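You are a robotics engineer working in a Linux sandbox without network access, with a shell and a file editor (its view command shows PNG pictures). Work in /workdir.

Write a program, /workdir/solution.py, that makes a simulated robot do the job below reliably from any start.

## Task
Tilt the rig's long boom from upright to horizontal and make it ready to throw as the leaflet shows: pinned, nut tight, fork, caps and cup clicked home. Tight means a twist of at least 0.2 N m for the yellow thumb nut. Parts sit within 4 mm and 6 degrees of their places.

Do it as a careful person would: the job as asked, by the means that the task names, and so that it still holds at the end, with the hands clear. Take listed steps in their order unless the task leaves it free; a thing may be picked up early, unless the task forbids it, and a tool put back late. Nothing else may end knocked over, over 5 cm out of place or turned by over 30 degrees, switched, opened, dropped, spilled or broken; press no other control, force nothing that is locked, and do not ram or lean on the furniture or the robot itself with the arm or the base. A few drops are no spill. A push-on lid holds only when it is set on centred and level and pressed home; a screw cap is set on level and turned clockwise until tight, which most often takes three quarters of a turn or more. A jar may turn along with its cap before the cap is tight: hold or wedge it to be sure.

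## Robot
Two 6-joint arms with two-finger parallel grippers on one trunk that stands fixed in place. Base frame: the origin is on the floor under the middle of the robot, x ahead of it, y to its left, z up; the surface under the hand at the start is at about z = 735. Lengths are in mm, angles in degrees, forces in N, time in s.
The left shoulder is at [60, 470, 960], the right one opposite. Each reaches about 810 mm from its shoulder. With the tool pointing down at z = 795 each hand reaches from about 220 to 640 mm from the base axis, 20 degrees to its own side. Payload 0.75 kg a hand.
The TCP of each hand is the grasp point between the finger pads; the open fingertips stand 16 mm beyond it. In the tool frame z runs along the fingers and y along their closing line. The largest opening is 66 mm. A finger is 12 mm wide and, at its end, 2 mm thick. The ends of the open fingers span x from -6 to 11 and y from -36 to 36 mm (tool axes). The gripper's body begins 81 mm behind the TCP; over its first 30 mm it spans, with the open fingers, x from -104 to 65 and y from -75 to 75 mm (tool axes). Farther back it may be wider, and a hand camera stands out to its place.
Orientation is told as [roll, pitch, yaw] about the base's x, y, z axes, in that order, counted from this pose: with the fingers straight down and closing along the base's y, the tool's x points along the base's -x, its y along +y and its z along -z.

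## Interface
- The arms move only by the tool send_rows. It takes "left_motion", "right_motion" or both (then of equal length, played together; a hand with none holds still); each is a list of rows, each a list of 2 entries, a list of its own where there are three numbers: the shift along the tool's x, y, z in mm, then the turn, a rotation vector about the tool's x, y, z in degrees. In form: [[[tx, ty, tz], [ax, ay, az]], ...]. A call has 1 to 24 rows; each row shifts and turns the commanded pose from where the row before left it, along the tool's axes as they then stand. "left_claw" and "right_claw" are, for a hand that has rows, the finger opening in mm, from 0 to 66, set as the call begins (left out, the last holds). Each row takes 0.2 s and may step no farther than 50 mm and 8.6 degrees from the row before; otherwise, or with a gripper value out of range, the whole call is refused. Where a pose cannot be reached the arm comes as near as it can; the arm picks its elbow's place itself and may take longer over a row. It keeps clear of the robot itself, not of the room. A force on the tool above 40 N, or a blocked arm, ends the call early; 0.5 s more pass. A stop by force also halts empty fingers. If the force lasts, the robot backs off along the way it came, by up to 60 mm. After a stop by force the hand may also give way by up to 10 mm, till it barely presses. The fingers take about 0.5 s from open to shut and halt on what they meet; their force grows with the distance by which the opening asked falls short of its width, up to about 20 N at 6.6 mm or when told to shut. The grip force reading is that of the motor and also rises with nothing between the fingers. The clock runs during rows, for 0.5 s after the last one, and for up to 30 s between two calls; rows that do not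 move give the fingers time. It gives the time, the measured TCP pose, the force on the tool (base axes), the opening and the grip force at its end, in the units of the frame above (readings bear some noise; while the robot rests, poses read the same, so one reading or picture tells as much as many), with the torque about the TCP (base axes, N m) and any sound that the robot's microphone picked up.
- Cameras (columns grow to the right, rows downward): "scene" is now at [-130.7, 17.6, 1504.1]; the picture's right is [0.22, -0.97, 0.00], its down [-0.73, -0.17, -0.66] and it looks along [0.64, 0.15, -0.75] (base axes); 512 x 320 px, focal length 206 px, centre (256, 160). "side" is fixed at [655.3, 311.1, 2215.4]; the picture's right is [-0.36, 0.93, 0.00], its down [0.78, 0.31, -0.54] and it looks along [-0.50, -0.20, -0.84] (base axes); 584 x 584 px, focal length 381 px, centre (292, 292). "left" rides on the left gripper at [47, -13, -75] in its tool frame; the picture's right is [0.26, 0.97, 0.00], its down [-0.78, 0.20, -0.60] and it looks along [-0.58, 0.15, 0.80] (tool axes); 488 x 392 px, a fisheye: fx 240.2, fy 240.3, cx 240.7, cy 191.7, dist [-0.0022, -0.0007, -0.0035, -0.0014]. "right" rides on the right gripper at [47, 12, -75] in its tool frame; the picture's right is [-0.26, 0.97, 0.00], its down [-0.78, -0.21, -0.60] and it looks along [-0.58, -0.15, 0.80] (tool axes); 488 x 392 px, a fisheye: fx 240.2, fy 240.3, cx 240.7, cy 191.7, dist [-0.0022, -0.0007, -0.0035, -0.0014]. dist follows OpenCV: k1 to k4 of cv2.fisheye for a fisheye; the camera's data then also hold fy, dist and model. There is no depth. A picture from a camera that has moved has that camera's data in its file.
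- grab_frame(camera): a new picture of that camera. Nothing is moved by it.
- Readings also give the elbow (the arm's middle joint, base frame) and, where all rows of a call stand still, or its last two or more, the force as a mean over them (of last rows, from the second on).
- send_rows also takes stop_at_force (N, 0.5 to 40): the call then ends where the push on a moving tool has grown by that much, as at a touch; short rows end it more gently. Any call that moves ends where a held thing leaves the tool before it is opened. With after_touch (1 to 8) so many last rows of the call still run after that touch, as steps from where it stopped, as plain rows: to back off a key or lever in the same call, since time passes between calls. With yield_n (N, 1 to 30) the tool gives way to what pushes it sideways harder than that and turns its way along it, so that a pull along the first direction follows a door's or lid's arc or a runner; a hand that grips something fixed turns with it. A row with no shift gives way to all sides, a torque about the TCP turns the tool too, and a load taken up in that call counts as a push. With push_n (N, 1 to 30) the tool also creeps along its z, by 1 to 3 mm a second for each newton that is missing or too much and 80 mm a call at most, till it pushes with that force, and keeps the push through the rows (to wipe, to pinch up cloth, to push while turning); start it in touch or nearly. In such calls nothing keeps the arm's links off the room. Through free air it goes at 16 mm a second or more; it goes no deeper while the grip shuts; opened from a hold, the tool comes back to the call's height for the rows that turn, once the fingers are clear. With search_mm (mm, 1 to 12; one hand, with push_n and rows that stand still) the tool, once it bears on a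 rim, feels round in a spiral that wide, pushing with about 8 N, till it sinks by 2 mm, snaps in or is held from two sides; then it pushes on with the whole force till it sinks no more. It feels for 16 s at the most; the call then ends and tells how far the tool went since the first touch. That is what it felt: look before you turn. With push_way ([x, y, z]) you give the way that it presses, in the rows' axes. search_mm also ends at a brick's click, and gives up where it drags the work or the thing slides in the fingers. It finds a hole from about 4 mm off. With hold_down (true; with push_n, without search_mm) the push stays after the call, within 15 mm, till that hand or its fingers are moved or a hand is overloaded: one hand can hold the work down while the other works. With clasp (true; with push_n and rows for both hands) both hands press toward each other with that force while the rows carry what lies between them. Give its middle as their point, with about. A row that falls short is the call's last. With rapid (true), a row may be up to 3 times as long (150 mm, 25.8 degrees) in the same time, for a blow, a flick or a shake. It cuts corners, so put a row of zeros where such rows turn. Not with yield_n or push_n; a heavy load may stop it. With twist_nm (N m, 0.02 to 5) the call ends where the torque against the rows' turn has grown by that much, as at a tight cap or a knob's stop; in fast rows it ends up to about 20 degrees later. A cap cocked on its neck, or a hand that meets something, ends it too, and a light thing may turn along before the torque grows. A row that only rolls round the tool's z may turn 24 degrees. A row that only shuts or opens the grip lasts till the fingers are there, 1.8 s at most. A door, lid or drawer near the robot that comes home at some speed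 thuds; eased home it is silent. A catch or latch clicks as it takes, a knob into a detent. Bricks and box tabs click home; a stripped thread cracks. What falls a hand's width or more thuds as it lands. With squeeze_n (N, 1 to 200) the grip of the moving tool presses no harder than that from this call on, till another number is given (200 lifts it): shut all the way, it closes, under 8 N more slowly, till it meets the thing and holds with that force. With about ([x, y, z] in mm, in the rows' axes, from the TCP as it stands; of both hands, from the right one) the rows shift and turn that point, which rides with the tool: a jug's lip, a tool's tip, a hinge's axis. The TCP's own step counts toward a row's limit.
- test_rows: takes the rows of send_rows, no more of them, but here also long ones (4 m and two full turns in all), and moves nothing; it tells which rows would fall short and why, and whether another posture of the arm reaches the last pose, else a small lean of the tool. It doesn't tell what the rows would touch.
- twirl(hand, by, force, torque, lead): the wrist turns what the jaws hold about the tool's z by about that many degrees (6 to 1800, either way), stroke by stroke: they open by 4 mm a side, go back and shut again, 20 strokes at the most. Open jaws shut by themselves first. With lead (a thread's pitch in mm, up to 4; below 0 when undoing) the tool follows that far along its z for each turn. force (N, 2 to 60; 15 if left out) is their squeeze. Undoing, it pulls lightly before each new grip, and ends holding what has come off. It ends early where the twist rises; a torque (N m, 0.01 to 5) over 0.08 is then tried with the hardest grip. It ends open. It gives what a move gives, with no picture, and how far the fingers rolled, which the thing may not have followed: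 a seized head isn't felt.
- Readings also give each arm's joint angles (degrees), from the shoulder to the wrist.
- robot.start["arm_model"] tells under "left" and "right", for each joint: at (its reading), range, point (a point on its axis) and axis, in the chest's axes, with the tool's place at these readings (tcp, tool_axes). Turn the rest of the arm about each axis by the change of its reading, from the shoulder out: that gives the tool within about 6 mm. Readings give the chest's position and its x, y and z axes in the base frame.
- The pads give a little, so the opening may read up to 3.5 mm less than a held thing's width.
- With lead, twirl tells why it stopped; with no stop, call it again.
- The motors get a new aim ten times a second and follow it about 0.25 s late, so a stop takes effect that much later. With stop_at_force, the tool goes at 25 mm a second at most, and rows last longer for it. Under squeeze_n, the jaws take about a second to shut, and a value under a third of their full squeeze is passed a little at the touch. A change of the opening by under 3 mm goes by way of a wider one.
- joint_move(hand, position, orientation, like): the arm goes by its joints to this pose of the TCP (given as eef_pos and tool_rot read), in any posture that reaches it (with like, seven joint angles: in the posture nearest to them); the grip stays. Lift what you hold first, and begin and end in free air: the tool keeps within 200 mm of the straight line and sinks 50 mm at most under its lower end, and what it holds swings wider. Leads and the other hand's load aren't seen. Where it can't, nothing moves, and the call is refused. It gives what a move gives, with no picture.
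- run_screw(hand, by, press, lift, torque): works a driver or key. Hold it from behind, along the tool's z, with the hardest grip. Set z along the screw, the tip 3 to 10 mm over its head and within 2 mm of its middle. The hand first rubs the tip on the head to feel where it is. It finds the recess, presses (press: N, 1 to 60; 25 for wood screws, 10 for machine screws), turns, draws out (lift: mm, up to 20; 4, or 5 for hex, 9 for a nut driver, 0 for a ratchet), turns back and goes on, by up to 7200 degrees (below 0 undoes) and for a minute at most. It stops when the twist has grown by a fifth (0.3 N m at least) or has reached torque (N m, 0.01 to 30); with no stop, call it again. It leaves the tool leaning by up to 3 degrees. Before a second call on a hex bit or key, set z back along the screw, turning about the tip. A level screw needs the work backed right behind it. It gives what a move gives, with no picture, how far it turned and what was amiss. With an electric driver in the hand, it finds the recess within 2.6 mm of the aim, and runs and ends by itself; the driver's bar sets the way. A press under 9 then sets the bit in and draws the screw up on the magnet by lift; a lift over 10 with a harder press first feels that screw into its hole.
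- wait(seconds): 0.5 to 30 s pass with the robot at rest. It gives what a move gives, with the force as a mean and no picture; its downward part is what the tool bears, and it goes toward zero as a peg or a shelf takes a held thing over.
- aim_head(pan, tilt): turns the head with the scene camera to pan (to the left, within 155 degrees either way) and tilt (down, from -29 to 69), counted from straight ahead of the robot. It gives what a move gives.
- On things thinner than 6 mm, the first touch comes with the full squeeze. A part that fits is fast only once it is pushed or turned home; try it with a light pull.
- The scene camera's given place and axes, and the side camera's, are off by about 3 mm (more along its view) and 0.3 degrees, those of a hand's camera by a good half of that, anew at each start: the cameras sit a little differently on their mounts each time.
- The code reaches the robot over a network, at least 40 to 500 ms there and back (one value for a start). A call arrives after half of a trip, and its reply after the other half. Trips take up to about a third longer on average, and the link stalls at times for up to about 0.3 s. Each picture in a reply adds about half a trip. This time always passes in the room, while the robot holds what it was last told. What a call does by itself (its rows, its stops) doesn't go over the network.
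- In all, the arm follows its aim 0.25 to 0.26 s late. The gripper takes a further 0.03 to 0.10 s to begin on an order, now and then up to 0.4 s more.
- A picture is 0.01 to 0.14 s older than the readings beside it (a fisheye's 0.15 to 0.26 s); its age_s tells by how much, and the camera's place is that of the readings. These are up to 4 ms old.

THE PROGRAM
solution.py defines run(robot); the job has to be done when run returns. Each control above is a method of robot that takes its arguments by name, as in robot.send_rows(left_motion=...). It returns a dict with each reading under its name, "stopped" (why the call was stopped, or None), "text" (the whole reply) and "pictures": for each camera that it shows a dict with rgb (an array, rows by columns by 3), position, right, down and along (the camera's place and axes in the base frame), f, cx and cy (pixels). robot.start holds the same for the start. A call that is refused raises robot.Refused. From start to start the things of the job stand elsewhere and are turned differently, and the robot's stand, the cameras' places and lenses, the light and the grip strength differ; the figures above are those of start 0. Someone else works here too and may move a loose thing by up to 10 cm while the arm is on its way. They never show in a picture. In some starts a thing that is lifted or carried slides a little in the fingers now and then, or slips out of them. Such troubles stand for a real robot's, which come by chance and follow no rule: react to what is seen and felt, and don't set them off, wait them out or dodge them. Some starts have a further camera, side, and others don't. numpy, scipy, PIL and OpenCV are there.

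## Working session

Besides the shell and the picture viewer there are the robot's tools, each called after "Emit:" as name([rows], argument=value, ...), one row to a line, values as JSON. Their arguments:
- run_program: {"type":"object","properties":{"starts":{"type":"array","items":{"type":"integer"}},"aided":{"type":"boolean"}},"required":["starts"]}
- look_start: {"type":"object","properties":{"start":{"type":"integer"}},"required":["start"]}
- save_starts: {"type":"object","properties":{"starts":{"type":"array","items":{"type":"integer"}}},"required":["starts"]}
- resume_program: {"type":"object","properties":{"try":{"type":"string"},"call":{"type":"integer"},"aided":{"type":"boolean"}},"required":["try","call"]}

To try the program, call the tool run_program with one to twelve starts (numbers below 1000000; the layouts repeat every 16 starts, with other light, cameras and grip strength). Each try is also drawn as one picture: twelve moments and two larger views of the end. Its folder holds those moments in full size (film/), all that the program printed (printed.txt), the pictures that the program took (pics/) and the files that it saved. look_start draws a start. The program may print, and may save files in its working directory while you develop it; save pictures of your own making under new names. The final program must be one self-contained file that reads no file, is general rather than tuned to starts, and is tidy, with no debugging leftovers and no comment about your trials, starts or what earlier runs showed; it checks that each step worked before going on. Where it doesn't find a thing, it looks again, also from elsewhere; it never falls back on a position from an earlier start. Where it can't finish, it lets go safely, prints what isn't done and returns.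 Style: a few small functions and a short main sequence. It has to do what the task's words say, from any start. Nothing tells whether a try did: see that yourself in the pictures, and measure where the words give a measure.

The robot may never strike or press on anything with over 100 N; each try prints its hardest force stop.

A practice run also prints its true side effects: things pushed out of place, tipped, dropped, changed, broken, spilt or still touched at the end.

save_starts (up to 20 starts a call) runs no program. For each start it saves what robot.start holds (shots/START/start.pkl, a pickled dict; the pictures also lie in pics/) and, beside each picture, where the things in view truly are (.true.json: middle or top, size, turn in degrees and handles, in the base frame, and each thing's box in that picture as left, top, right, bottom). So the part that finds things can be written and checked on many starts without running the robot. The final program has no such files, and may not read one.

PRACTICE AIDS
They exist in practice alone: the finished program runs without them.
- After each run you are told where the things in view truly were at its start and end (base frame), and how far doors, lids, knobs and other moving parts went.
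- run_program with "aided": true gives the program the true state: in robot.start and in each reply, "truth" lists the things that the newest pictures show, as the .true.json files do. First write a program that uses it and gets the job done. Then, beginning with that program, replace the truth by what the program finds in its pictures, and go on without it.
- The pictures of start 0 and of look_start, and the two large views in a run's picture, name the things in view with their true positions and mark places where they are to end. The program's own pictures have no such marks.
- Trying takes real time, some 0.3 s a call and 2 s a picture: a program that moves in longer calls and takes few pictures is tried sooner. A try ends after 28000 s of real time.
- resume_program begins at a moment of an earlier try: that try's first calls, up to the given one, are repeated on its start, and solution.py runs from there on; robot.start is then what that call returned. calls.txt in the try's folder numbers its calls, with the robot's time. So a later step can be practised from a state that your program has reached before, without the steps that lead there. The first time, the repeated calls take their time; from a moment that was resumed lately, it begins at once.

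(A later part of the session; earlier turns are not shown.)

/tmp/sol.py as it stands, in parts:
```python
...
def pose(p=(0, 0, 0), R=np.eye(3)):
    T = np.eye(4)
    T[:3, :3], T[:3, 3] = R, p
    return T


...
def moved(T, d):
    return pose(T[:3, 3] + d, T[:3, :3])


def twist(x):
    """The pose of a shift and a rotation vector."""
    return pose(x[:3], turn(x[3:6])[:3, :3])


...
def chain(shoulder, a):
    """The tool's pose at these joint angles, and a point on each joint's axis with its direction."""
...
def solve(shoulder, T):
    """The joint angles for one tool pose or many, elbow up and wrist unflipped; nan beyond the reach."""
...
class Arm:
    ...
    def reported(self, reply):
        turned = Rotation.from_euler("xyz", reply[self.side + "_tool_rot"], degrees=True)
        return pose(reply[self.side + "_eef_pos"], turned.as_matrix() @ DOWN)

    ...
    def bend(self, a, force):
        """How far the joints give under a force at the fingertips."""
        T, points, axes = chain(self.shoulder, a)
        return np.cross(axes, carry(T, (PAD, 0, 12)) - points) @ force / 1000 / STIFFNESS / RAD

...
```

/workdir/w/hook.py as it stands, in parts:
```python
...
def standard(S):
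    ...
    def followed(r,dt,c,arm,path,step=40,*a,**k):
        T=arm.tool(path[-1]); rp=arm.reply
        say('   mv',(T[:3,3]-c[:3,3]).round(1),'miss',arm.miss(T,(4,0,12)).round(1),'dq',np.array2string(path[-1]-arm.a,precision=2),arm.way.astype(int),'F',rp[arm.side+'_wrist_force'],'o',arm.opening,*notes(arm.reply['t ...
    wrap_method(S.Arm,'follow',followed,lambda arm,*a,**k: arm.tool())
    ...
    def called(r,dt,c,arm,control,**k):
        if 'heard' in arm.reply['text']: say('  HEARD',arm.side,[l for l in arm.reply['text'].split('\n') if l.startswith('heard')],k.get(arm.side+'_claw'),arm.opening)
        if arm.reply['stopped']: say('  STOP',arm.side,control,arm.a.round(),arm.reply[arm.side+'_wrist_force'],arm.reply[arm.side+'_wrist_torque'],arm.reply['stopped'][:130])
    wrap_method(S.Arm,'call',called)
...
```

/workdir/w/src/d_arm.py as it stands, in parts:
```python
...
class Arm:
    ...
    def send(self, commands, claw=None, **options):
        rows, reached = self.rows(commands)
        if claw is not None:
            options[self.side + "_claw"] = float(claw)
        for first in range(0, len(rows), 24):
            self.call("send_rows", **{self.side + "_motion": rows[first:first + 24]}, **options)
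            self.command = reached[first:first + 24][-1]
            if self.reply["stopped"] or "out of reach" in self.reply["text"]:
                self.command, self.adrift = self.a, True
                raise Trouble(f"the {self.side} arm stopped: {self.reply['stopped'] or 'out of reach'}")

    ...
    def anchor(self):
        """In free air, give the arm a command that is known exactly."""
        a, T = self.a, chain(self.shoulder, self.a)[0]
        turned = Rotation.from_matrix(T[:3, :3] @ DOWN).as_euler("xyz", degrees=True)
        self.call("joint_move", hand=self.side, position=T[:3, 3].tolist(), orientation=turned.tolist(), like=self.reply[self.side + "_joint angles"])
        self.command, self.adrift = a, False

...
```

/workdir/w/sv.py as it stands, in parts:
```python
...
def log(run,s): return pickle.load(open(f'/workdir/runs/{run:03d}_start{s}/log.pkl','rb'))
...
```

Emit:
run_program(starts=[19,20,22,46,32,34])

```text
start 19: the program ran to its end; ended at 924 s after 417 calls; force stops 0; side effects: none; picture: runs/028_start19/film.png
truly, at the start (base frame, mm): trigger pin middle [308.0, -15.0, 744.0], turned -88.0 degrees; boom extension middle [290.0, -155.0, 744.0], turned -101.0 degrees; throwing ball middle [324.0, 151.0, 761.0], turned -171.0 degrees; counterweight disc middle [368.0, 51.0, 741.0], turned 36.0 degrees; counterweight disc middle [298.0, 334.0, 741.0], turned -163.0 degrees; counterweight disc middle [433.0, 366.0, 741.0], turned -53.0 degrees; fork post middle [363.0, -31.0, 790.0], turned 3.0 degrees; locking cap middle [402.0, 291.0, 742.0], turned 43.0 degrees; locking cap middle [440.0, 26.0, 742.0], turned -25.0 degrees; ball cup middle [388.0, -324.0, 747.0], turned 167.0 degrees; yellow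 thumb nut middle [526.0, 233.0, 742.0], turned 151.0 degrees; rig boom middle [459.0, 199.0, 875.0], turned to 55.0 degrees (shut -8.0, open 58.0); red plug middle [405.0, -378.0, 742.0], turned -90.0 degrees; boom leaflet middle [681.0, 205.0, 868.0], turned -86.0 degrees; green cargo ball middle [513.0, 628.0, 769.0], turned 90.0 degrees; rack post middle [583.0, 641.0, 833.0], turned -90.0 degrees
truly, at the end (base frame, mm): trigger pin middle [308.0, -15.0, 744.0], turned -88.0 degrees; boom extension middle [290.0, -155.0, 744.0], turned -101.0 degrees; throwing ball middle [472.0, -282.0, 761.0], turned 56.0 degrees; counterweight disc middle [290.0, 208.0, 741.0], turned -103.0 degrees; counterweight disc middle [298.0, 334.0, 741.0], turned -163.0 degrees; counterweight disc middle [433.0, 366.0, 741.0], turned -53.0 degrees; fork post middle [520.0, 87.0, 744.0], turned -63.0 degrees; locking cap middle [315.0, 34.0, 742.0], turned -80.0 degrees; locking cap middle [308.0, 90.0, 742.0], turned -84.0 degrees; ball cup middle [388.0, -324.0, 747.0], turned 167.0 degrees; yellow thumb nut middle [327.0, 272.0, 742.0], turned -161.0 degrees; red lead middle [303.0, -430.0, 738.0]; red plug middle [405.0, -482.0, 742.0], turned -90.0 degrees; blue plug middle [407.0, -548.0, 742.0], turned -90.0 degrees; red plug middle [405.0, -378.0, 742.0], turned -90.0 degrees; drive motor middle [401.0, 662.0, 752.0], turned -84.0 degrees
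truly, parts that move: rig boom turns from -8 (shut) to 58 (open) degrees: 55 at the start, 55 to 55 on the way, 55 at the end
Mishap: the left arm stopped: stopped in row 24 (left hand): the held thing left the tool; the commanded pose is now the measured one.
Mishap: the disc has moved.
Mishap: there is no way to hold the fork.
Mishap: there is no way to hold the fork.
Mishap: the fork is out of reach.
Mishap: the fork is out of reach.
Not done: fit the fork, lower the boom, fit the pin, fit the extension, fit the cap, fit the cap, fit the cup, fit the disc, fit the disc, fit the disc, fit the nut, tighten the nut, fit the ball.

start 20: the program ran to its end; ended at 1044 s after 564 calls; force stops 0; side effects: none; picture: runs/028_start20/film.png
truly, at the start (base frame, mm): trigger pin middle [409.0, -181.0, 744.0], turned -161.0 degrees; boom extension middle [298.0, -64.0, 744.0], turned 69.0 degrees; throwing ball middle [463.0, -412.0, 761.0], turned 90.0 degrees; counterweight disc middle [253.0, 82.0, 741.0], turned 77.0 degrees; counterweight disc middle [404.0, 321.0, 741.0], turned 114.0 degrees; counterweight disc middle [282.0, 302.0, 741.0], turned 59.0 degrees; fork post middle [534.0, -122.0, 790.0], turned -121.0 degrees; locking cap middle [266.0, 173.0, 742.0], turned -64.0 degrees; locking cap middle [402.0, -25.0, 742.0], turned -158.0 degrees; ball cup middle [339.0, 96.0, 747.0], turned 114.0 degrees; yellow thumb nut middle [366.0, 164.0, 742.0], turned -179.0 degrees; rig boom middle [459.0, 99.0, 875.0], turned to 55.0 degrees (shut -8.0, open 58.0)
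truly, at the end (base frame, mm): trigger pin middle [451.0, 25.0, 845.0], turned -90.0 degrees; boom extension middle [457.0, -85.0, 750.0], turned -93.0 degrees; throwing ball middle [463.0, -412.0, 761.0], turned 90.0 degrees; counterweight disc middle [253.0, 82.0, 741.0], turned 77.0 degrees; counterweight disc middle [404.0, 321.0, 741.0], turned 114.0 degrees; counterweight disc middle [282.0, 302.0, 741.0], turned 59.0 degrees; fork post middle [459.0, 25.0, 801.0], turned -90.0 degrees; locking cap middle [402.0, -25.0, 742.0], turned -158.0 degrees; ball cup middle [339.0, 96.0, 747.0], turned 114.0 degrees; yellow thumb nut middle [291.0, 168.0, 742.0], turned 68.0 degrees; red lead middle [303.0, -530.0, 738.0]; drive motor middle [401.0, 561.0, 752.0], turned -84.0 degrees; headlamp middle [332.0, 629.0, 750.0], turned -80.0 degrees; red plug middle [405.0, -478.0, 742.0], turned -90.0 degrees; red plug middle [405.0, -582.0, 742.0], turned -90.0 degrees; receiver block middle [328.0, 695.0, 746.0], turned -86.0 degrees
truly, parts that move: rig boom turns from -8 (shut) to 58 (open) degrees: 55 at the start, -0.2 to 55 on the way, 51.2 at the end
Mishap: the ball is not where it was.
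Mishap: the cap was hemmed in.
Mishap: the right arm does not reach.
Mishap: the right arm does not reach.
Mishap: the right arm stopped: stopped in row 14 (right hand): the arm was blocked (hand on something outside); the commanded pose is now the measured one.
Mishap: the extension is not on the rig.
Mishap: the extension has moved.
Mishap: the extension has moved.
Not done: fit the extension, fit the cap, fit the cap, fit the cup, fit the disc, fit the disc, fit the disc, fit the nut, tighten the nut, fit the ball.

start 22: the program ran to its end; ended at 2640 s after 1518 calls; force stops 0; side effects: none; picture: runs/028_start22/film.png
truly, at the start (base frame, mm): trigger pin middle [458.0, -155.0, 744.0], turned 173.0 degrees; boom extension middle [316.0, -178.0, 744.0], turned -69.0 degrees; throwing ball middle [542.0, -76.0, 769.0], turned 110.0 degrees; counterweight disc middle [326.0, -23.0, 741.0], turned -3.0 degrees; counterweight disc middle [420.0, 152.0, 741.0], turned -25.0 degrees; counterweight disc middle [358.0, 311.0, 741.0], turned 112.0 degrees; fork post middle [412.0, 6.0, 790.0], turned 45.0 degrees; locking cap middle [323.0, -290.0, 742.0], turned 66.0 degrees; ball cup middle [306.0, 62.0, 747.0], turned 153.0 degrees; yellow thumb nut middle [400.0, 225.0, 742.0], turned -59.0 degrees; rig boom middle [509.0, 49.0, 875.0], turned to 55.0 degrees (shut -8.0, open 58.0); boom leaflet middle [725.0, 29.0, 868.0], turned -80.0 degrees
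truly, at the end (base frame, mm): trigger pin middle [500.0, -25.0, 846.0], turned -90.0 degrees; boom extension middle [508.0, -141.0, 854.0], turned -91.0 degrees; throwing ball middle [507.0, -207.0, 897.0], turned 22.0 degrees; counterweight disc middle [509.0, 140.0, 849.0], turned 36.0 degrees; counterweight disc middle [508.0, 141.0, 873.0], turned -144.0 degrees; counterweight disc middle [509.0, 141.0, 861.0], turned -169.0 degrees; fork post middle [509.0, -25.0, 801.0], turned 90.0 degrees; ball cup middle [507.0, -208.0, 868.0], turned 152.0 degrees; yellow thumb nut middle [509.0, 141.0, 886.0], turned -16.0 degrees; headlamp middle [382.0, 579.0, 750.0], turned -80.0 degrees; red lead middle [353.0, -580.0, 738.0]; drive motor middle [451.0, 511.0, 752.0], turned -84.0 degrees; receiver block middle [378.0, 645.0, 746.0], turned -86.0 degrees; red plug middle [455.0, -528.0, 742.0], turned -90.0 degrees; red plug middle [455.0, -632.0, 742.0], turned -90.0 degrees; green cargo ball middle [563.0, 478.0, 769.0], turned 44.0 degrees
truly, parts that move: rig boom turns from -8 (shut) to 58 (open) degrees: 55 at the start, -0.3 to 55 on the way, 1 at the end
Mishap: the cup does not go in.
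Mishap: the cup does not go in.
Mishap: the cup does not go in.
Mishap: the cup does not go in.
Mishap: the cup does not go in.
Mishap: the left arm stopped: stopped in row 9 (left hand): the held thing left the tool; the commanded pose is now the measured one.
The boom is ready to throw.

start 46: the program ran to its end; ended at 1504 s after 881 calls; force stops 0; side effects: none; picture: runs/028_start46/film.png
truly, at the start (base frame, mm): trigger pin middle [522.0, -180.0, 744.0], turned -30.0 degrees; boom extension middle [417.0, -336.0, 744.0], turned -25.0 degrees; throwing ball middle [512.0, 36.0, 769.0], turned -77.0 degrees; counterweight disc middle [610.0, -25.0, 741.0], turned -42.0 degrees; counterweight disc middle [379.0, 21.0, 741.0], turned 99.0 degrees; counterweight disc middle [359.0, 135.0, 741.0], turned 157.0 degrees; fork post middle [290.0, -73.0, 790.0], turned 57.0 degrees; locking cap middle [340.0, 195.0, 742.0], turned -29.0 degrees; locking cap middle [471.0, -49.0, 742.0], turned -123.0 degrees; ball cup middle [592.0, -159.0, 747.0], turned -73.0 degrees; yellow thumb nut middle [402.0, 321.0, 742.0], turned -171.0 degrees; rig boom middle [509.0, 149.0, 875.0], turned to 55.0 degrees (shut -8.0, open 58.0); red plug middle [455.0, -428.0, 742.0], turned -90.0 degrees; red lead middle [353.0, -480.0, 738.0]
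truly, at the end (base frame, mm): trigger pin middle [502.0, 75.0, 846.0], turned -89.0 degrees; boom extension middle [508.0, -41.0, 854.0], turned -91.0 degrees; throwing ball middle [507.0, -107.0, 896.0], turned -53.0 degrees; counterweight disc middle [509.0, 240.0, 873.0], turned -25.0 degrees; counterweight disc middle [509.0, 240.0, 861.0], turned 136.0 degrees; counterweight disc middle [509.0, 241.0, 849.0], turned 151.0 degrees; fork post middle [509.0, 75.0, 801.0], turned 91.0 degrees; locking cap middle [509.0, 27.0, 861.0], turned 8.0 degrees; ball cup middle [507.0, -108.0, 868.0], turned -90.0 degrees; yellow thumb nut middle [509.0, 241.0, 886.0], turned 155.0 degrees; red lead middle [353.0, -480.0, 738.0]; red plug middle [455.0, -532.0, 742.0], turned -90.0 degrees; drive motor middle [451.0, 611.0, 752.0], turned -84.0 degrees; headlamp middle [382.0, 679.0, 750.0], turned -80.0 degrees; red plug middle [455.0, -428.0, 742.0], turned -90.0 degrees; blue plug middle [457.0, -598.0, 742.0], turned -90.0 degrees
truly, parts that move: rig boom turns from -8 (shut) to 58 (open) degrees: 55 at the start, -0.3 to 55 on the way, 1 at the end
The boom is ready to throw.

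start 32: the program ran to its end; ended at 1049 s after 529 calls; force stops 9, the hardest at 46 N; side effects: rig cup is still touched; picture: runs/028_start32/film.png
truly, at the start (base frame, mm): trigger pin middle [543.0, -321.0, 744.0], turned -45.0 degrees; boom extension middle [346.0, -175.0, 744.0], turned 34.0 degrees; throwing ball middle [413.0, -18.0, 761.0], turned -84.0 degrees; counterweight disc middle [484.0, -135.0, 741.0], turned 76.0 degrees; counterweight disc middle [477.0, 223.0, 741.0], turned 48.0 degrees; counterweight disc middle [336.0, 130.0, 741.0], turned -116.0 degrees; fork post middle [541.0, -173.0, 790.0], turned 99.0 degrees; locking cap middle [406.0, 251.0, 742.0], turned -78.0 degrees; locking cap middle [383.0, 203.0, 742.0], turned -135.0 degrees; ball cup middle [317.0, -13.0, 747.0], turned -176.0 degrees; yellow thumb nut middle [434.0, 134.0, 742.0], turned 129.0 degrees; rig boom middle [509.0, 49.0, 875.0], turned to 55.0 degrees (shut -8.0, open 58.0)
truly, at the end (base frame, mm): trigger pin middle [501.0, -25.0, 845.0], turned -91.0 degrees; boom extension middle [509.0, -142.0, 848.0], turned -90.0 degrees; throwing ball middle [413.0, -18.0, 761.0], turned -84.0 degrees; counterweight disc middle [307.0, -90.0, 741.0], turned 12.0 degrees; counterweight disc middle [381.0, -108.0, 741.0], turned 98.0 degrees; counterweight disc middle [336.0, 130.0, 741.0], turned -116.0 degrees; fork post middle [509.0, -25.0, 801.0], turned 90.0 degrees; locking cap middle [509.0, -73.0, 861.0], turned -1.0 degrees; locking cap middle [509.0, -109.0, 859.0], turned 30.0 degrees; ball cup middle [511.0, -269.0, 789.0], turned 158.0 degrees; yellow thumb nut middle [434.0, 134.0, 742.0], turned 129.0 degrees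; red plug middle [457.0, -517.0, 742.0], turned -85.0 degrees; headlamp middle [382.0, 579.0, 750.0], turned -80.0 degrees; drive motor middle [451.0, 511.0, 752.0], turned -84.0 degrees; rig boom middle [509.0, 27.0, 837.0], turned to -0.1 degrees (shut -8.0, open 58.0); receiver block middle [378.0, 645.0, 746.0], turned -86.0 degrees
truly, parts that move: rig boom turns from -8 (shut) to 58 (open) degrees: 55 at the start, -0.3 to 55 on the way, -0.1 at the end
Mishap: the cap has moved.
Mishap: the cap has moved.
Mishap: the cup does not go in.
Mishap: the right arm stopped: stopped in row 6 (right hand): the force on the tool passed its limit at 40 N (the readings are from after the stop); the commanded pose is now the measured one.
Mishap: the right arm stopped: stopped in row 6 (right hand): the force on the tool passed its limit at 40 N (the readings are from after the stop); the commanded pose is now the measured one.
Mishap: the right arm stopped: stopped in row 5 (right hand): the force on the tool passed its limit at 42 N (the readings are from after the stop); the commanded pose is now the measured one.
Mishap: the right arm stopped: stopped in row 5 (right hand): the force on the tool passed its limit at 40 N (the readings are from after the stop); the commanded pose is now the measured one.
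Mishap: the right arm stopped: stopped in row 5 (right hand): the force on the tool passed its limit at 40 N (the readings are from after the stop); the commanded pose is now the measured one.
Mishap: the right arm stopped: stopped in row 14 (right hand): the force on the tool passed its limit at 40 N (the readings are from after the stop); the commanded pose is now the measured one.
Mishap: the right arm stopped: stopped in row 5 (right hand): the force on the tool passed its limit at 46 N (the readings are from after the stop); the commanded pose is now the measured one.
Mishap: the right arm stopped: stopped in row 19 (right hand): the force on the tool passed its limit at 40 N (the readings are from after the stop); the commanded pose is now the measured one.
Mishap: the right arm stopped: stopped in row 7 (right hand): the force on the tool passed its limit at 45 N (the readings are from after the stop); the commanded pose is now the measured one.
Not done: click every part home, fit the cup, fit the disc, fit the disc, fit the disc, fit the nut, tighten the nut, fit the ball.

start 34: the program ran to its end; ended at 1775 s after 831 calls; force stops 0; side effects: none; picture: runs/028_start34/film.png
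truly, at the start (base frame, mm): trigger pin middle [395.0, -105.0, 744.0], turned 163.0 degrees; boom extension middle [410.0, -382.0, 744.0], turned -52.0 degrees; throwing ball middle [353.0, -181.0, 761.0], turned 94.0 degrees; counterweight disc middle [459.0, 294.0, 741.0], turned -3.0 degrees; counterweight disc middle [603.0, 317.0, 741.0], turned -108.0 degrees; counterweight disc middle [465.0, 173.0, 741.0], turned -71.0 degrees; fork post middle [518.0, -79.0, 790.0], turned -67.0 degrees; locking cap middle [449.0, -5.0, 742.0], turned -161.0 degrees; locking cap middle [570.0, -252.0, 742.0], turned 46.0 degrees; ball cup middle [485.0, 59.0, 747.0], turned -137.0 degrees; yellow thumb nut middle [356.0, 102.0, 742.0], turned 49.0 degrees; rig boom middle [559.0, 99.0, 875.0], turned to 55.0 degrees (shut -8.0, open 58.0); red plug middle [505.0, -478.0, 742.0], turned -90.0 degrees; red lead middle [403.0, -530.0, 738.0]
truly, at the end (base frame, mm): trigger pin middle [551.0, 25.0, 846.0], turned -91.0 degrees; boom extension middle [558.0, -91.0, 854.0], turned -91.0 degrees; throwing ball middle [558.0, -158.0, 896.0], turned -85.0 degrees; counterweight disc middle [559.0, 191.0, 849.0], turned 103.0 degrees; counterweight disc middle [558.0, 191.0, 861.0], turned -94.0 degrees; counterweight disc middle [559.0, 191.0, 873.0], turned -167.0 degrees; fork post middle [559.0, 25.0, 801.0], turned 89.0 degrees; locking cap middle [559.0, -23.0, 861.0], turned -95.0 degrees; ball cup middle [558.0, -158.0, 868.0], turned -58.0 degrees; yellow thumb nut middle [559.0, 191.0, 886.0], turned 90.0 degrees; red lead middle [402.0, -530.0, 738.0]; headlamp middle [432.0, 629.0, 750.0], turned -80.0 degrees; drive motor middle [501.0, 561.0, 752.0], turned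 -84.0 degrees; red plug middle [505.0, -478.0, 742.0], turned -90.0 degrees; receiver block middle [428.0, 695.0, 746.0], turned -86.0 degrees; red plug middle [505.0, -582.0, 742.0], turned -90.0 degrees
truly, parts that move: rig boom turns from -8 (shut) to 58 (open) degrees: 55 at the start, -0.2 to 55.8 on the way, 1 at the end
The boom is ready to throw.
```

```bash
cd /workdir; for s in 46 34 32 22; do echo "=== $s"; sed -n '/mount cup/,/mount disc/p' runs/028_start$s/trace.txt | grep -E '^  press from|^    s |pressed|HEARD|TROUBLE|^#####' | sed 's/  */ /g' | awk '/^ s /{printf "%s", $0; p=1; next} {if(p)print ""; p=0; print}' | cut -c1-420 | head -24; done
```

```text
=== 46
##### mount cup
 press from [-0. 0. -5.9] [5.5, 2.8, 2.3] [ 34. 32. 84. 20. 38. 140.] [-1. 1. 1. 1. -1. -1.]
 s [-1.2 -0.1 -1.6] [4 4 6] s [-1.4 0. -2.3] [3 3 7] s [-1.7 -0.1 -2.7] [2 3 8] s [-2.4 -0. -4.1] [ 7 8 10] s [-2.8 -0. -4.5] [4 6 9] s [-3.2 -0.2 -4.7] [ 7 8 11] s [-3.5 -0.3 -5.5] [ 5 8 12]
 HEARD right ['heard: snap'] None 44.9
 s [-4.9 -0.4 -8.6] [ 7 10 11] heard: snap
 pressed True [-4.7 -0.3 -8.4] [7.3, 10.3, 10.6] o 44.9
##### mount disc
=== 34
##### mount cup
 press from [ 0.3 -1.3 -5.5] [6.8, 2.3, 2.7] [18. 43. 70. 48. 60. 90.] [ 1. 1. 1. 1. -1. -1.]
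 s [-0.9 -0.2 -2.7] [9 4 6] s [-1.2 -0.2 -3.8] [ 7 3 10] s [-1.6 -0.3 -6.2] [ 9 6 10]
 HEARD right ['heard: snap'] None 45.0
 s [-2.3 -0.6 -8.1] [ 8 7 10] heard: snap
 pressed True [-2.2 -0.3 -7.6] [8.1, 7.2, 10.4] o 45.0
##### mount disc
=== 32
##### mount cup
 press from [-0.3 -0. -6.8] [-3.2, -0.5, 3.4] [ 22. 25. 96. 31. 39. 126.] [-1. 1. 1. 1. -1. -1.]
 s [-0.5 0.1 -1.6] [-5 0 3] s [-0.8 0.1 -2. ] [-1 2 7] s [-1. 0.1 -2.4] [3 3 7] s [-1.5 0.1 -3.7] [4 6 8] s [-2.2 0. -4.1] [ 0 5 10] s [-2.4 0. -4.5] [ 6 7 10] s [-2.8 -0.2 -5.3] [ 4 7 10] s [-4.3 -0.2 -6.9] [8 9 9]
 pressed False [-4. -0.1 -6.6] [8.4, 9.3, 9.3] o 44.5
 HEARD right ['heard: pop'] None 44.5
 TROUBLE the cup does not go in
##### click_home
 HEARD right ['heard: pop'] None 43.9
 TROUBLE the right arm stopped: stopped in row 6 (right hand): the force on the tool passed its limit at 40 N (the readings are from after the stop); the commanded pose is now the measured one
##### click_home
 HEARD right ['heard: pop, snap'] None 43.9
 TROUBLE the right arm stopped: stopped in row 6 (right hand): the force on the tool passed its limit at 40 N (the readings are from after the stop); the commanded pose is now the measured one
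##### click_home
 TROUBLE the right arm stopped: stopped in row 5 (right hand): the force on the tool passed its limit at 42 N (the readings are from after the stop); the commanded pose is now the measured one
##### click_home
 TROUBLE the right arm stopped: stopped in row 5 (right hand): the force on the tool passed its limit at 40 N (the readings are from after the stop); the commanded pose is now the measured one
##### click_home
 TROUBLE the right arm stopped: stopped in row 5 (right hand): the force on the tool passed its limit at 40 N (the readings are from after the stop); the commanded pose is now the measured one
##### click_home
 TROUBLE the right arm stopped: stopped in row 14 (right hand): the force on the tool passed its limit at 40 N (the readings are from after the stop); the commanded pose is now the measured one
##### stand_back
 TROUBLE the right arm stopped: stopped in row 5 (right hand): the force on the tool passed its limit at 46 N (the readings are from after the stop); the commanded pose is now the measured one
##### stand_back
 TROUBLE the right arm stopped: stopped in row 19 (right hand): the force on the tool passed its limit at 40 N (the readings are from after the stop); the commanded pose is now the measured one
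=== 22
##### mount cup
 press from [-1. -0.3 -6.4] [0.0, 0.2, 5.7] [ 25. 25. 97. 24. 38. 127.] [ 1. 1. 1. 1. -1. -1.]
 s [-0.5 0. -0.9] [2 0 6] s [-0.9 0. -1.4] [-1 0 6] s [-1.2 0. -2. ] [-1 1 7] s [-1.9 -0. -2.8] [1 1 8] s [-2. -0. -3.] [6 4 9] s [-2.2 -0. -3.4] [ 4 4 10] s [-2.3 -0.1 -3.5] [ 8 6 11] s [-2.6 -0.7 -4.1] [ 8 5 12]
 pressed False [-2.5 -0.6 -3.9] [7.9, 5.4, 11.5] o 44.0
 HEARD right ['heard: pop'] None 44.0
 TROUBLE the cup does not go in
##### click_home
 HEARD right ['heard: snap'] 0.0 36.9
##### mount cup
 press from [ 0.2 -0.6 -6.1] [3.7, 3.5, 4.0] [ 25. 25. 97. 25. 37. 127.] [ 1. 1. 1. 1. -1. -1.]
 s [-0.8 0.2 -0.9] [2 0 4] s [-0.8 0.2 -1.5] [5 2 6] s [-1.1 0.2 -1.9] [7 4 8] s [-1.3 -0.1 -2.4] [6 5 7] s [-1.8 -0.5 -3.1] [8 5 7] s [-1.9 -0.6 -3.1] [9 6 8] s [-2.2 -0.8 -3.6] [13 8 9] s [-2.2 -1.2 -3.9] [10 7 9]
 pressed False [-2.1 -1.1 -3.7] [10.3, 7.2, 9.2] o 43.9
 press from [-0.4 -0.4 -6.5] [0.2, -0.2, 4.9] [ 25. 26. 94. 20. 42. 132.] [ 1. 1. 1. 1. -1. -1.]
 s [-0.3 -0.2 -0.6] [-1 0 4] s [-0.4 -0.2 -1.3] [3 1 7] s [-0.7 -0.2 -1.8] [4 3 6] s [-0.7 -0.3 -1.9] [0 2 5] s [-0.8 -0.4 -2.3] [7 5 8] s [-0.8 -0.4 -2.4] [6 6 7] s [-1. -0.4 -2.5] [11 10 9] s [-1. -0.5 -2.8] [11 9 11]
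 pressed False [-0.9 -0.4 -2.7] [10.7, 8.7, 10.9] o 43.8
 press from [-0.2 0.5 -6.5] [-1.6, 0.1, 3.2] [ 25. 26. 94. 20. 42. 132.] [ 1. 1. 1. 1. -1. -1.]
 s [-0.3 0.3 -0.8] [1 0 5] s [-0.6 0.1 -1.8] [3 1 7] s [-1.2 -0. -2.6] [1 2 7] s [-1.4 0. -2.9] [0 1 7] s [-1.5 0. -3.3] [5 5 8] s [-1.6 -0. -3.8] [8 6 8] s [-1.5 -0.2 -4.2] [12 9 11] s [-1.6 -0.3 -4.5] [12 10 11]
 pressed False [-1.5 -0.2 -4.3] [12.0, 9.9, 11.2] o 43.8
 HEARD right ['heard: pop'] None 43.8
 TROUBLE the cup does not go in
##### click_home
 HEARD right ['heard: snap'] 0.0 36.8
##### mount cup
 press from [-0.2 -0.5 -6.4] [-4.8, -2.7, 3.3] [ 38. 25. 99. -36. 35. -116.] [-1. 1. 1. -1. -1. 1.]
```

```bash
cd /workdir; for s in 46 34 32 22; do echo "=== $s"; sed -n '1,/mount cup/p' runs/028_start$s/trace.txt | grep -E '^  press from|^    s |pressed|^##### mount' | sed 's/  */ /g' | awk '/^ s /{printf "%s", $0; p=1; next} {if(p)print ""; p=0; print}' | grep -v '#####' | cut -c1-420 | head -12; done
```

```text
=== 46
 press from [ 0. 0.4 -2.2] [-12.6, -10.4, 3.4] [38. 64. 47. 69. 46. 86.] [ 1. 1. -1. 1. 1. -1.]
 s [-1. 0.8 -3. ] [-4 -1 5] s [-0.9 1.3 -3.8] [-2 1 6] heard: snap
 pressed True [-0.8 1.3 -3.6] [-1.8, 0.8, 6.1] o 31.4
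 press from [-0.1 0.4 -2.3] [-3.1, 3.1, 1.1] [ -37. 50. 53. -25. 61. -117.] [-1. 1. 1. -1. -1. 1.]
 s [-0. 0.4 -1.2] [ 4 -4 3] s [-0.2 0.5 -2.2] [ 7 -8 6] s [ 0.1 -0.1 -2.9] [ 9 -12 7] heard: snap
 pressed True [ 0.1 -0.2 -2.8] [8.9, -11.6, 7.0] o 13.8
 press from [ 0. 0. -2.2] [-1.7, -3.8, 1.9] [ 51. 47. 57. -20. 52. -137.] [ 1. 1. 1. -1. -1. 1.]
 s [-0.2 0.1 -1.8] [4 4 6] s [ 0.4 0. -3.1] [8 7 8] heard: snap
 pressed True [ 0.4 0. -3.1] [8.2, 6.8, 8.1] o 13.3
=== 34
 press from [-0.1 0. -2.4] [-0.7, -0.3, 3.9] [ 32. 49. 59. 44. 44. 117.] [-1. 1. 1. 1. -1. -1.]
 s [-0.4 -0.5 -1.2] [4 4 3] s [-0.3 -0.7 -2.6] [3 4 5] s [-0.3 -0.7 -2.8] [8 8 8] s [-0.3 -1. -3.3] [ 7 10 9] heard: snap
 pressed True [-0.3 -0.9 -3.2] [6.7, 10.2, 9.0] o 13.9
 press from [ 0.1 -0. -1.2] [3.6, 2.5, 2.7] [ 43. 48. 56. -15. 53. -141.] [-1. 1. 1. -1. -1. 1.]
 s [ 0.1 -0.3 -1. ] [-1 -1 7] s [ 0. -0.4 -1. ] [5 5 8] s [-0.1 -0.5 -1.5] [9 6 6] heard: snap
 pressed True [-0.1 -0.5 -1.4] [8.8, 6.1, 6.4] o 13.9
=== 32
 press from [-0.2 -0.4 -1.2] [-2.7, -1.1, 2.6] [32. 52. 63. 54. 51. 98.] [ 1. 1. 1. 1. -1. -1.]
 s [-1.6 0.1 -2.8] [3 1 9] heard: snap
 pressed True [-1.5 0.2 -2.7] [2.9, 1.4, 9.3] o 31.7
 press from [ 0. -0.2 -2.3] [-2.3, -0.2, 1.5] [ 32. 44. 63. 31. 60. 115.] [-1. 1. 1. 1. -1. -1.]
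 s [-0.5 -0.7 -1.5] [0 3 2] s [-0.6 -0.6 -2.1] [2 4 6] s [-0.5 -0.6 -2.4] [ 3 6 11] s [-0.5 -0.5 -3.1] [ 6 10 6] heard: snap
 pressed True [-0.5 -0.3 -2.9] [5.6, 10.4, 6.5] o 13.9
 press from [-0.4 0.1 -1.5] [2.1, 2.1, 3.5] [ 42. 41. 65. -10. 63. -129.] [-1. 1. 1. -1. -1. 1.]
 s [-0.2 -0.6 -1.3] [2 3 6] s [-0.3 -0.7 -1.3] [-5 -4 6] s [-0.5 -0.8 -1.3] [-2 -4 6] s [-0.7 -0.6 -1.4] [ 5 4 11] s [-0.5 -0.3 -2. ] [10 7 6] heard: snap
 pressed True [-0.4 -0.3 -2. ] [9.9, 6.9, 6.5] o 13.8
=== 22
 press from [-0. 0.7 -2.1] [7.1, 5.5, 1.4] [34. 52. 64. 49. 50. 95.] [ 1. 1. -1. 1. -1. -1.]
 s [-0.3 -0.5 -2.5] [-9 -5 3] s [-0.7 -0.1 -2.8] [-9 -4 6] s [-0.6 -0. -3.4] [1 3 7] heard: snap
 pressed True [-0.5 0.1 -3.1] [1.3, 3.2, 6.8] o 31.4
 press from [-0.1 0.1 -2.1] [-9.5, 9.1, 1.4] [ -44. 55. 49. -32. 41. -130.] [-1. 1. 1. -1. -1. 1.]
 s [-0. 0.3 -1.8] [ 7 -8 4] s [ 0.2 0.2 -2.2] [ 8 -8 8] s [ 0.2 0.1 -3.4] [ 7 -8 7] heard: snap
 pressed True [ 0.2 0. -3.3] [6.6, -7.6, 6.7] o 13.8
 press from [-0.2 -0.1 -0.9] [-1.9, 0.0, 2.7] [ 44. 42. 64. -15. 64. -131.] [-1. 1. 1. 1. -1. -1.]
 s [ 0.3 -0. -0.7] [6 6 9] s [ 0.3 0.1 -1.6] [6 4 8] heard: snap
 pressed True [ 0.4 -0. -1.6] [5.7, 3.9, 7.9] o 13.4
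```

```bash
cd /workdir/w; cat > /tmp/x.py <<'E'
from hook import *
from sv import *
import h_work as S
np.set_printoptions(precision=2,suppress=True,linewidth=200)
class R: Refused=Exception
def presses(run,st,side='right',maxn=2):
    L=log(run,st); R.start=L[0][2]; arm=Arm(R,side); out=[]; cmd=None; rec=[]
    for i,(n,k,r) in enumerate(L):
        if 't' not in r or i==0: continue
        T=arm.reported(r); a=solve(arm.shoulder,T)
        if n=='joint_move' and k['hand']==side: cmd=pose(k['position'],Rotation.from_euler('xyz',k['orientation'],degrees=True).as_matrix()@DOWN)
        rows=k.get(side+'_motion') if n=='send_rows' else None
        if rows and cmd is not None:
            for t,w in rows: cmd=cmd@twist(np.r_[t,w])
            if r['stopped']: cmd=T
        if cmd is None: continue
        Tt,P,A=chain(arm.shoulder,a); F=np.array(r[side+'_wrist_force']); M=np.array(r[side+'_wrist_torque'])
        tau=-(np.cross(A,Tt[:3,3]-P)@F/1000+A@M)
        rec.append((i,rows,a,solve(arm.shoulder,cmd),tau,F,T,r))
    return rec,arm
for st in (46,32):
    rec,arm=presses(28,st)
    idx=[j for j,x in enumerate(rec) if x[1] and len(x[1])==2 and np.abs(x[1][0][1]).max()>0.05 and 43<x[7]['right_opening']<46 and x[6][2,3]>850]
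    j0=idx[0]-1; T0=rec[j0][6]; print(st,'lean',np.degrees(np.arccos(-T0[2,2])).round(),T0[:3,2],rec[j0][2].round(), 'onward',solve(arm.shoulder,moved(T0,-Z))-rec[j0][2], 'bend10',arm.bend(rec[j0][2],-10*Z))
    for x in rec[j0-3:j0+9]:
        i,rows,a,c,tau,F,T,r=x; line=solve(arm.shoulder,moved(T0,Z*(T[2,3]-T0[2,3])))
        print(i,(T[:3,3]-T0[:3,3]).round(1),'off',(a-line).round(2),'lag',(c-a).round(2),'tau',tau.round(2))
E
python - < /tmp/x.py
```

```text
46 lean 30.0 [ 0.26  0.43 -0.86] [ 34.  32.  84.  20.  38. 140.] onward [ 0.    0.09  0.06  0.06 -0.14 -0.08] bend10 [ 0.    1.25  0.93 -2.42  1.34 -0.  ]
434 [-0.4  1.5  2.5] off [ 0.14  0.16 -0.33 -0.08  0.29  0.12] lag [-0.31 -0.54 -0.64  0.25  0.19 -0.2 ] tau [-0.93 -0.36 -2.26 -0.01 -1.43 -0.02]
435 [0.8 0.8 3. ] off [ 0.03  0.2  -0.35 -0.08  0.14  0.12] lag [-0.33 -0.68 -0.58  0.32  0.43 -0.33] tau [-0.49 -0.89 -2.31  0.12 -1.14 -0.01]
436 [ 0.1 -0.2  1.7] off [-0.05  0.1  -0.25 -0.06  0.41 -0.05] lag [-0.27 -1.13  0.02  0.37  0.03 -0.27] tau [-0.26  1.04  1.95 -0.18  0.82  0.03]
437 [0. 0. 0.] off [0. 0. 0. 0. 0. 0.] lag [-0.06 -1.06 -0.03  0.22  0.2  -0.07] tau [ 0.62  1.62  2.48 -0.08  1.08  0.03]
438 [-1.2 -0.1 -1.6] off [ 0.11 -0.17  0.26 -0.19 -0.08  0.13] lag [-0.21 -0.05  0.1  -0.05  0.5  -0.14] tau [-0.18  3.58  3.69 -0.49  1.28 -0.02]
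439 [-1.4  0.  -2.3] off [ 0.09 -0.16  0.25 -0.06 -0.    0.02] lag [-0.2   0.11  0.31 -0.49  0.5  -0.09] tau [-0.19  4.19  3.6  -0.39  1.12  0.  ]
440 [-1.6 -0.1 -2.7] off [ 0.09 -0.2   0.32 -0.04 -0.04 -0.17] lag [-0.2   0.27  0.39 -0.86  0.69  0.08] tau [-0.23  4.99  4.04 -0.57  1.28 -0.09]
441 [-2.4  0.  -4.1] off [ 0.25 -0.29  0.41 -0.53 -0.04 -0.09] lag [-0.35  0.37  0.38 -0.8   1.03  0.09] tau [-0.89  6.42  6.56 -0.91  2.29 -0.03]
442 [-2.7  0.  -4.5] off [ 0.28 -0.3   0.41 -0.65  0.02 -0.48] lag [-0.38  0.56  0.58 -0.98  1.03  0.41] tau [-1.16  5.87  5.34 -0.78  1.84  0.01]
443 [-3.1 -0.1 -4.7] off [ 0.35 -0.32  0.37 -1.    0.17 -0.23] lag [-0.45  0.7   0.76 -0.98  1.05  0.14] tau [-1.13  7.26  7.36 -1.08  2.72 -0.06]
444 [-3.4 -0.2 -5.5] off [ 0.45 -0.36  0.39 -1.46  0.19 -0.39] lag [-0.55  0.78  0.85 -0.91  1.31  0.35] tau [-1.87  7.78  7.36 -1.06  2.73  0.03]
445 [-4.8 -0.2 -8.5] off [ 0.6  -0.43  0.35 -1.99  0.58  0.26] lag [-0.7   0.8   0.91 -0.9   1.42 -0.11] tau [-1.9   7.41  7.77 -1.26  2.98 -0.09]
32 lean 30.0 [ 0.23  0.44 -0.87] [ 22.  25.  96.  31.  39. 126.] onward [ 0.    0.1   0.06  0.1  -0.13 -0.12] bend10 [ 0.    1.13  0.86 -3.41  0.82  0.01]
474 [-0.8  0.3  2.7] off [ 0.1  -0.12  0.19 -0.04 -0.15  0.01] lag [-0.14 -0.19 -0.51  0.12  0.29 -0.05] tau [-0.29  0.27 -0.08  0.02 -0.21  0.05]
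475 [-0.6  0.3  2.7] off [ 0.05 -0.05  0.09  0.04 -0.01 -0.09] lag [-0.14 -0.23 -0.49  0.01  0.24  0.05] tau [-0.22  0.71  0.29 -0.06 -0.1   0.01]
476 [-0.3  0.2  0.9] off [-0.02  0.02 -0.03  0.13  0.14 -0.2 ] lag [-0.1  -0.26 -0.51 -0.12  0.17  0.19] tau [-0.77  1.2   0.05 -0.18 -0.58  0.02]
477 [0. 0. 0.] off [0. 0. 0. 0. 0. 0.] lag [-0.01 -0.23 -0.42  0.05  0.15  0.01] tau [-0.73  1.27 -0.12 -0.11 -0.7   0.05]
478 [-0.5  0.1 -1.6] off [ 0.07  0.04 -0.19 -0.45  0.37  0.13] lag [-0.02 -0.15  0.02 -0.38  0.17 -0.08] tau [-1.2   1.58 -0.22 -0.28 -0.57 -0.02]
479 [-0.7  0.1 -2. ] off [ 0.09  0.02 -0.16 -0.5   0.37 -0.34] lag [-0.04  0.07  0.18 -0.72  0.13  0.25] tau [-1.08  3.53  2.33 -0.61  0.2   0.02]
480 [-0.9  0.1 -2.4] off [ 0.17 -0.02 -0.16 -0.82  0.34 -0.53] lag [-0.11  0.19  0.3  -0.91  0.27  0.45] tau [-0.61  4.01  3.6  -0.78  0.75 -0.04]
481 [-1.4  0.1 -3.7] off [ 0.34 -0.13 -0.06 -1.42  0.2  -0.33] lag [-0.28  0.29  0.29 -0.9   0.66  0.37] tau [-1.62  4.73  4.66 -1.17  1.23 -0.04]
482 [-2.1  0.1 -4.1] off [ 0.47 -0.17 -0.1  -2.    0.36 -0.17] lag [-0.41  0.51  0.5  -0.75  0.51  0.11] tau [-1.95  5.52  4.2  -1.15  0.75 -0.03]
483 [-2.3  0.1 -4.5] off [ 0.5  -0.22 -0.03 -2.06  0.28 -0.36] lag [-0.44  0.64  0.55 -1.19  0.71  0.31] tau [-1.73  6.13  6.23 -1.47  1.63 -0.08]
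484 [-2.8 -0.1 -5.3] off [ 0.61 -0.27 -0.06 -2.67  0.39 -0.1 ] lag [-0.55  0.73  0.69 -1.13  0.77  0.11] tau [-1.85  5.85  5.69 -1.38  1.63 -0.06]
485 [-4.2 -0.1 -6.9] off [ 0.8  -0.4   0.01 -3.4   0.55  0.23] lag [-0.74  0.92  0.7  -0.99  0.84 -0.11] tau [-2.03  5.83  6.91 -1.55  2.11 -0.05]
```

```bash
cd /workdir; sed -n '/mount cup/,/mount disc/p' runs/028_start22/trace.txt | grep -E '^  press from|^    s |pressed|HEARD|TROUBLE|^#####|^ feel|^pick' | sed 's/  */ /g' | awk '/^ s /{printf "%s", $0; p=1; next} {if(p)print ""; p=0; print}' | cut -c1-300 | grep -v '^##### click\|TROUBLE' | head -90
```

```text
##### mount cup
pick cup right [ 6. 0. 16. -0. -150. -0.] [ 58. 51. 75. 34. 40. 108.]
 feel 55 [ 0.2 -0.2 0.1 0.3 1.4 0.8] 55/2253 57/2253 
 feel 56 [ 0.1 -0.2 0.1 0.3 0.9 0.1] 56/1980 56/1975 
 press from [-1. -0.3 -6.4] [0.0, 0.2, 5.7] [ 25. 25. 97. 24. 38. 127.] [ 1. 1. 1. 1. -1. -1.]
 s [-0.5 0. -0.9] [2 0 6] s [-0.9 0. -1.4] [-1 0 6] s [-1.2 0. -2. ] [-1 1 7] s [-1.9 -0. -2.8] [1 1 8] s [-2. -0. -3.] [6 4 9] s [-2.2 -0. -3.4] [ 4 4 10] s [-2.3 -0.1 -3.5] [ 8 6 11] s [-2.6 -0.7 -4.1] [ 8 5 12]
 pressed False [-2.5 -0.6 -3.9] [7.9, 5.4, 11.5] o 44.0
 HEARD right ['heard: pop'] None 44.0
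 feel 57 [-2.3 -0.1 3.7 0.1 4.2 0.6] 65/5297 67/5295 
 HEARD right ['heard: snap'] 0.0 36.9
##### mount cup
pick cup right [ 6. 0. 16. -0. -150. -0.] [ 20. 32. 118. 29. 54. 34.]
 feel 67 [ 0.4 -0.1 0.5 0.8 0.5 0.1] 53/2318 56/2321 
 feel 68 [ 0.5 -0. 0.5 0.5 0.8 0.4] 55/2084 57/2083 
 press from [ 0.2 -0.6 -6.1] [3.7, 3.5, 4.0] [ 25. 25. 97. 25. 37. 127.] [ 1. 1. 1. 1. -1. -1.]
 s [-0.8 0.2 -0.9] [2 0 4] s [-0.8 0.2 -1.5] [5 2 6] s [-1.1 0.2 -1.9] [7 4 8] s [-1.3 -0.1 -2.4] [6 5 7] s [-1.8 -0.5 -3.1] [8 5 7] s [-1.9 -0.6 -3.1] [9 6 8] s [-2.2 -0.8 -3.6] [13 8 9] s [-2.2 -1.2 -3.9] [10 7 9]
 pressed False [-2.1 -1.1 -3.7] [10.3, 7.2, 9.2] o 43.9
 feel 69 [ 1.1 0.1 0.3 -0.8 4.1 0.2] 67/3488 67/3484 
 feel 70 [ 1.2 0.1 0.3 -0.6 4.5 -0.5] 65/3296 67/3294 
 press from [-0.4 -0.4 -6.5] [0.2, -0.2, 4.9] [ 25. 26. 94. 20. 42. 132.] [ 1. 1. 1. 1. -1. -1.]
 s [-0.3 -0.2 -0.6] [-1 0 4] s [-0.4 -0.2 -1.3] [3 1 7] s [-0.7 -0.2 -1.8] [4 3 6] s [-0.7 -0.3 -1.9] [0 2 5] s [-0.8 -0.4 -2.3] [7 5 8] s [-0.8 -0.4 -2.4] [6 6 7] s [-1. -0.4 -2.5] [11 10 9] s [-1. -0.5 -2.8] [11 9 11]
 pressed False [-0.9 -0.4 -2.7] [10.7, 8.7, 10.9] o 43.8
 feel 71 [ 1. 0. 0.3 -0.5 3.9 -0.4] 65/3137 66/3133 
 feel 72 [ 1.1 0.1 0.3 -0.9 4.6 -0.4] 65/3428 66/3430 
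 press from [-0.2 0.5 -6.5] [-1.6, 0.1, 3.2] [ 25. 26. 94. 20. 42. 132.] [ 1. 1. 1. 1. -1. -1.]
 s [-0.3 0.3 -0.8] [1 0 5] s [-0.6 0.1 -1.8] [3 1 7] s [-1.2 -0. -2.6] [1 2 7] s [-1.4 0. -2.9] [0 1 7] s [-1.5 0. -3.3] [5 5 8] s [-1.6 -0. -3.8] [8 6 8] s [-1.5 -0.2 -4.2] [12 9 11] s [-1.6 -0.3 -4.5] [12 10 11]
 pressed False [-1.5 -0.2 -4.3] [12.0, 9.9, 11.2] o 43.8
 HEARD right ['heard: pop'] None 43.8
 feel 73 [ 0.6 -0. 0.6 -0.2 2.3 0.6] 55/2358 58/2361 
 HEARD right ['heard: snap'] 0.0 36.8
##### mount cup
pick cup right [ 6. 0. 22. -0. -165. -0.] [ 60. 55. 61. -16. 74. -50.]
 feel 84 [ -1.1 -0.5 -6.1 -2.1 -16.6 -0.8] 29/5223 64/5586 SLID
 feel 85 [ -1. -0.5 -6.3 -2.2 -16.8 -0.9] 23/2397 62/2583 SLID
 press from [-0.2 -0.5 -6.4] [-4.8, -2.7, 3.3] [ 38. 25. 99. -36. 35. -116.] [-1. 1. 1. -1. -1. 1.]
 s [-0.3 -0.3 -1.4] [2 2 5] s [-0.4 -0.3 -1.9] [4 3 7] s [-0.8 -0.4 -2.7] [6 4 8] s [-1.3 -0.5 -3.1] [3 0 7] s [-1.7 -0.5 -3.8] [ 3 -1 8] s [-1.9 -0.6 -4.1] [8 3 9] s [-2.6 -0.7 -4.7] [12 5 11] s [-2.5 -0.7 -4.8] [ 8 3 11]
 pressed False [-2.4 -0.6 -4.6] [8.2, 2.6, 10.8] o 44.8
 HEARD right ['heard: pop'] None 44.8
 feel 86 [-1.7 -0.2 -7.4 -3.2 -5.4 -0.9] -13/4714 71/5845 SLID
 HEARD right ['heard: snap'] 0.0 36.8
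##### mount cup
pick cup right [ 6. 0. 16. -0. -150. -0.] [48. 50. 78. 36. 44. 96.]
 feel 96 [ 0.7 -0.1 0.2 1. 1.5 1. ] 56/1967 59/1959 
 feel 97 [ 0.7 -0.1 0.2 0.8 0.9 0.1] 52/1330 54/1322 
 press from [-0.5 -0. -5.8] [5.9, 3.9, 3.1] [ 25. 25. 95. 23. 41. 127.] [-1. 1. 1. 1. -1. -1.]
 s [-0.3 0.1 -0.5] [-3 -1 5] s [-0.7 -0.6 -1.9] [-2 0 5] s [-1. -1. -2.4] [0 1 8] s [-1.7 -1.3 -2.7] [0 1 8] s [-2. -2.6 -3.6] [ 2 2 10] s [-2.3 -2.9 -4.1] [ 2 3 11] s [-3.2 -3.1 -5.8] [ 5 6 11] s [-4. -3.1 -6.8] [ 8 5 14]
 pressed False [-3.8 -3. -6.6] [8.0, 5.2, 13.9] o 43.7
 HEARD right ['heard: pop'] None 43.7
 HEARD right ['heard: pop'] None 43.6
 feel 98 [ 1.2 -0.1 -0.2 0.8 22.5 0.4] 33/4045 54/4182 SLID
 HEARD right ['heard: snap'] 0.0 35.3
 HEARD right ['heard: snap'] 0.0 36.5
##### mount cup
pick cup right [ 6. 0. 16. -0. -150. -0.] [ 51. 55. 66. -25. 82. -38.]
 feel 108 [ 0.4 -0.3 0.1 1. 0.8 0.8] 56/2290 58/2287 
 feel 109 [ 0.4 -0.2 0. 0.6 1. 0.5] 55/1925 57/1929 
 press from [ 0.3 0. -6.7] [-0.1, -2.4, 4.8] [ 25. 25. 97. 24. 38. 127.] [-1. 1. 1. 1. -1. -1.]
 s [-0.6 -0.2 -1.3] [4 3 4] s [-0.8 -0.4 -2. ] [5 4 7] s [-1.1 -0.4 -2.6] [5 5 8] s [-2.2 -1.3 -3.5] [0 3 7] s [-2.4 -1.2 -3.7] [6 6 9] s [-3. -0.9 -4.2] [2 5 9] s [-3.6 -1.4 -5. ] [10 9 12] s [-3.8 -1.5 -5.3] [ 7 8 11]
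 pressed False [-3.6 -1.5 -5.1] [6.6, 7.6, 11.4] o 44.1
 feel 110 [ 1.1 -0.1 -0.2 -0. 4.6 0.4] 70/3871 74/3872 
 feel 111 [ 1.2 -0.1 -0.2 0.1 4.9 0.1] 68/3743 71/3745 
 press from [-1.4 0.3 -6.4] [0.3, -0.1, 6.8] [ 25. 26. 94. 19. 41. 132.] [ 1. 1. 1. 1. -1. -1.]
 s [-0.2 -0.1 -0.5] [-2 0 5] s [-0.3 -0. -1. ] [4 1 6] s [-1. -0.2 -2.2] [-1 1 6] s [-1.7 -0.3 -3. ] [5 4 8] s [-1.9 -0.3 -3.5] [ 7 6 11] s [-2.1 -0.3 -3.8] [6 6 8] s [-2.1 -0.3 -3.9] [10 7 11] s [-2.4 -0.3 -4.2] [ 7 6 10]
 pressed False [-2.3 -0.2 -4.1] [6.7, 6.4, 9.7] o 44.1
 feel 112 [ 1.2 -0.1 -0.2 0.1 5.5 0. ] 72/3725 75/3723 
 feel 113 [ 1.2 -0.2 -0.2 0.5 5.4 -0. ] 70/3931 72/3929 
 press from [-2.3 0.9 -6.6] [-1.6, -2.3, 6.8] [ 26. 26. 93. 17. 43. 135.] [-1. 1. 1. 1. -1. -1.]
 s [-0.1 -0.1 -0.4] [0 1 5] s [-0.8 -0.2 -1.7] [6 5 6] s [-1.2 -0.2 -2.1] [0 3 6] s [-1.6 -0.4 -2.7] [-1 3 6] s [-2.9 -0.5 -3.4] [-2 3 8] s [-3.3 -0.5 -3.9] [ 4 6 10] s [-3.4 -0.6 -4.6] [ 5 8 11] s [-4.1 -0.5 -6.4] [6 7 9]
 pressed False [-3.9 -0.4 -6.3] [5.9, 7.3, 8.9] o 43.9
 HEARD right ['heard: pop, pop'] None 43.9
 feel 114 [-11.2 0.2 3.1 -0.2 -3.7 -0.3] -14/3953 57/5040 SLID
 HEARD right ['heard: snap'] 0.0 36.3
 press from [-1.9 -0.3 1.6] [-3.1, -4.8, 3.1] [ 59. 57. 69. -82. 50. -65.] [-1. 1. -1. -1. -1. -1.]
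 HEARD right ['heard: snap'] None 16.6
 s [ 0.3 -0.4 -0.9] [-4 -8 8] heard: snap
 pressed True [ 0.4 -0.4 -0.8] [-4.0, -7.8, 8.2] o 16.6
##### mount cup
pick cup right [ 6. 0. 16. -0. -150. -0.] [ 62. 55. 67. -23. 83. -35.]
 feel 126 [ 0.5 -0.2 -0. 1.1 1. -0.4] 54/2208 55/2204 
 feel 127 [ 0.3 -0.2 -0.1 0.8 -0.1 1.2] 54/1998 56/1997 
 feel 128 [ 0.5 -0.1 -0.1 0.5 0.6 0.2] 56/1948 57/1951 
 press from [-0.8 -0.4 -7.2] [1.7, 1.7, 5.9] [ 24. 26. 96. 27. 38. 122.] [ 1. 1. 1. 1. -1. -1.]
 s [-0.3 -0.2 -0.7] [3 2 4] s [-1. -0.1 -1.9] [4 3 7] s [-1.8 0.1 -2.3] [3 3 7] s [-2.6 -0.3 -3.5] [4 4 8] s [-3.3 -0.1 -4.3] [3 4 9] s [-3.7 -0.3 -5. ] [ 6 5 11] s [-4.1 -0.3 -5.4] [ 7 6 12]
 HEARD right ['heard: snap'] None 45.1
 s [-5.3 -0.4 -7.7] [ 5 6 11] heard: snap
 pressed True [-5. -0.3 -7.5] [4.7, 6.5, 11.0] o 45.1
##### mount disc
```

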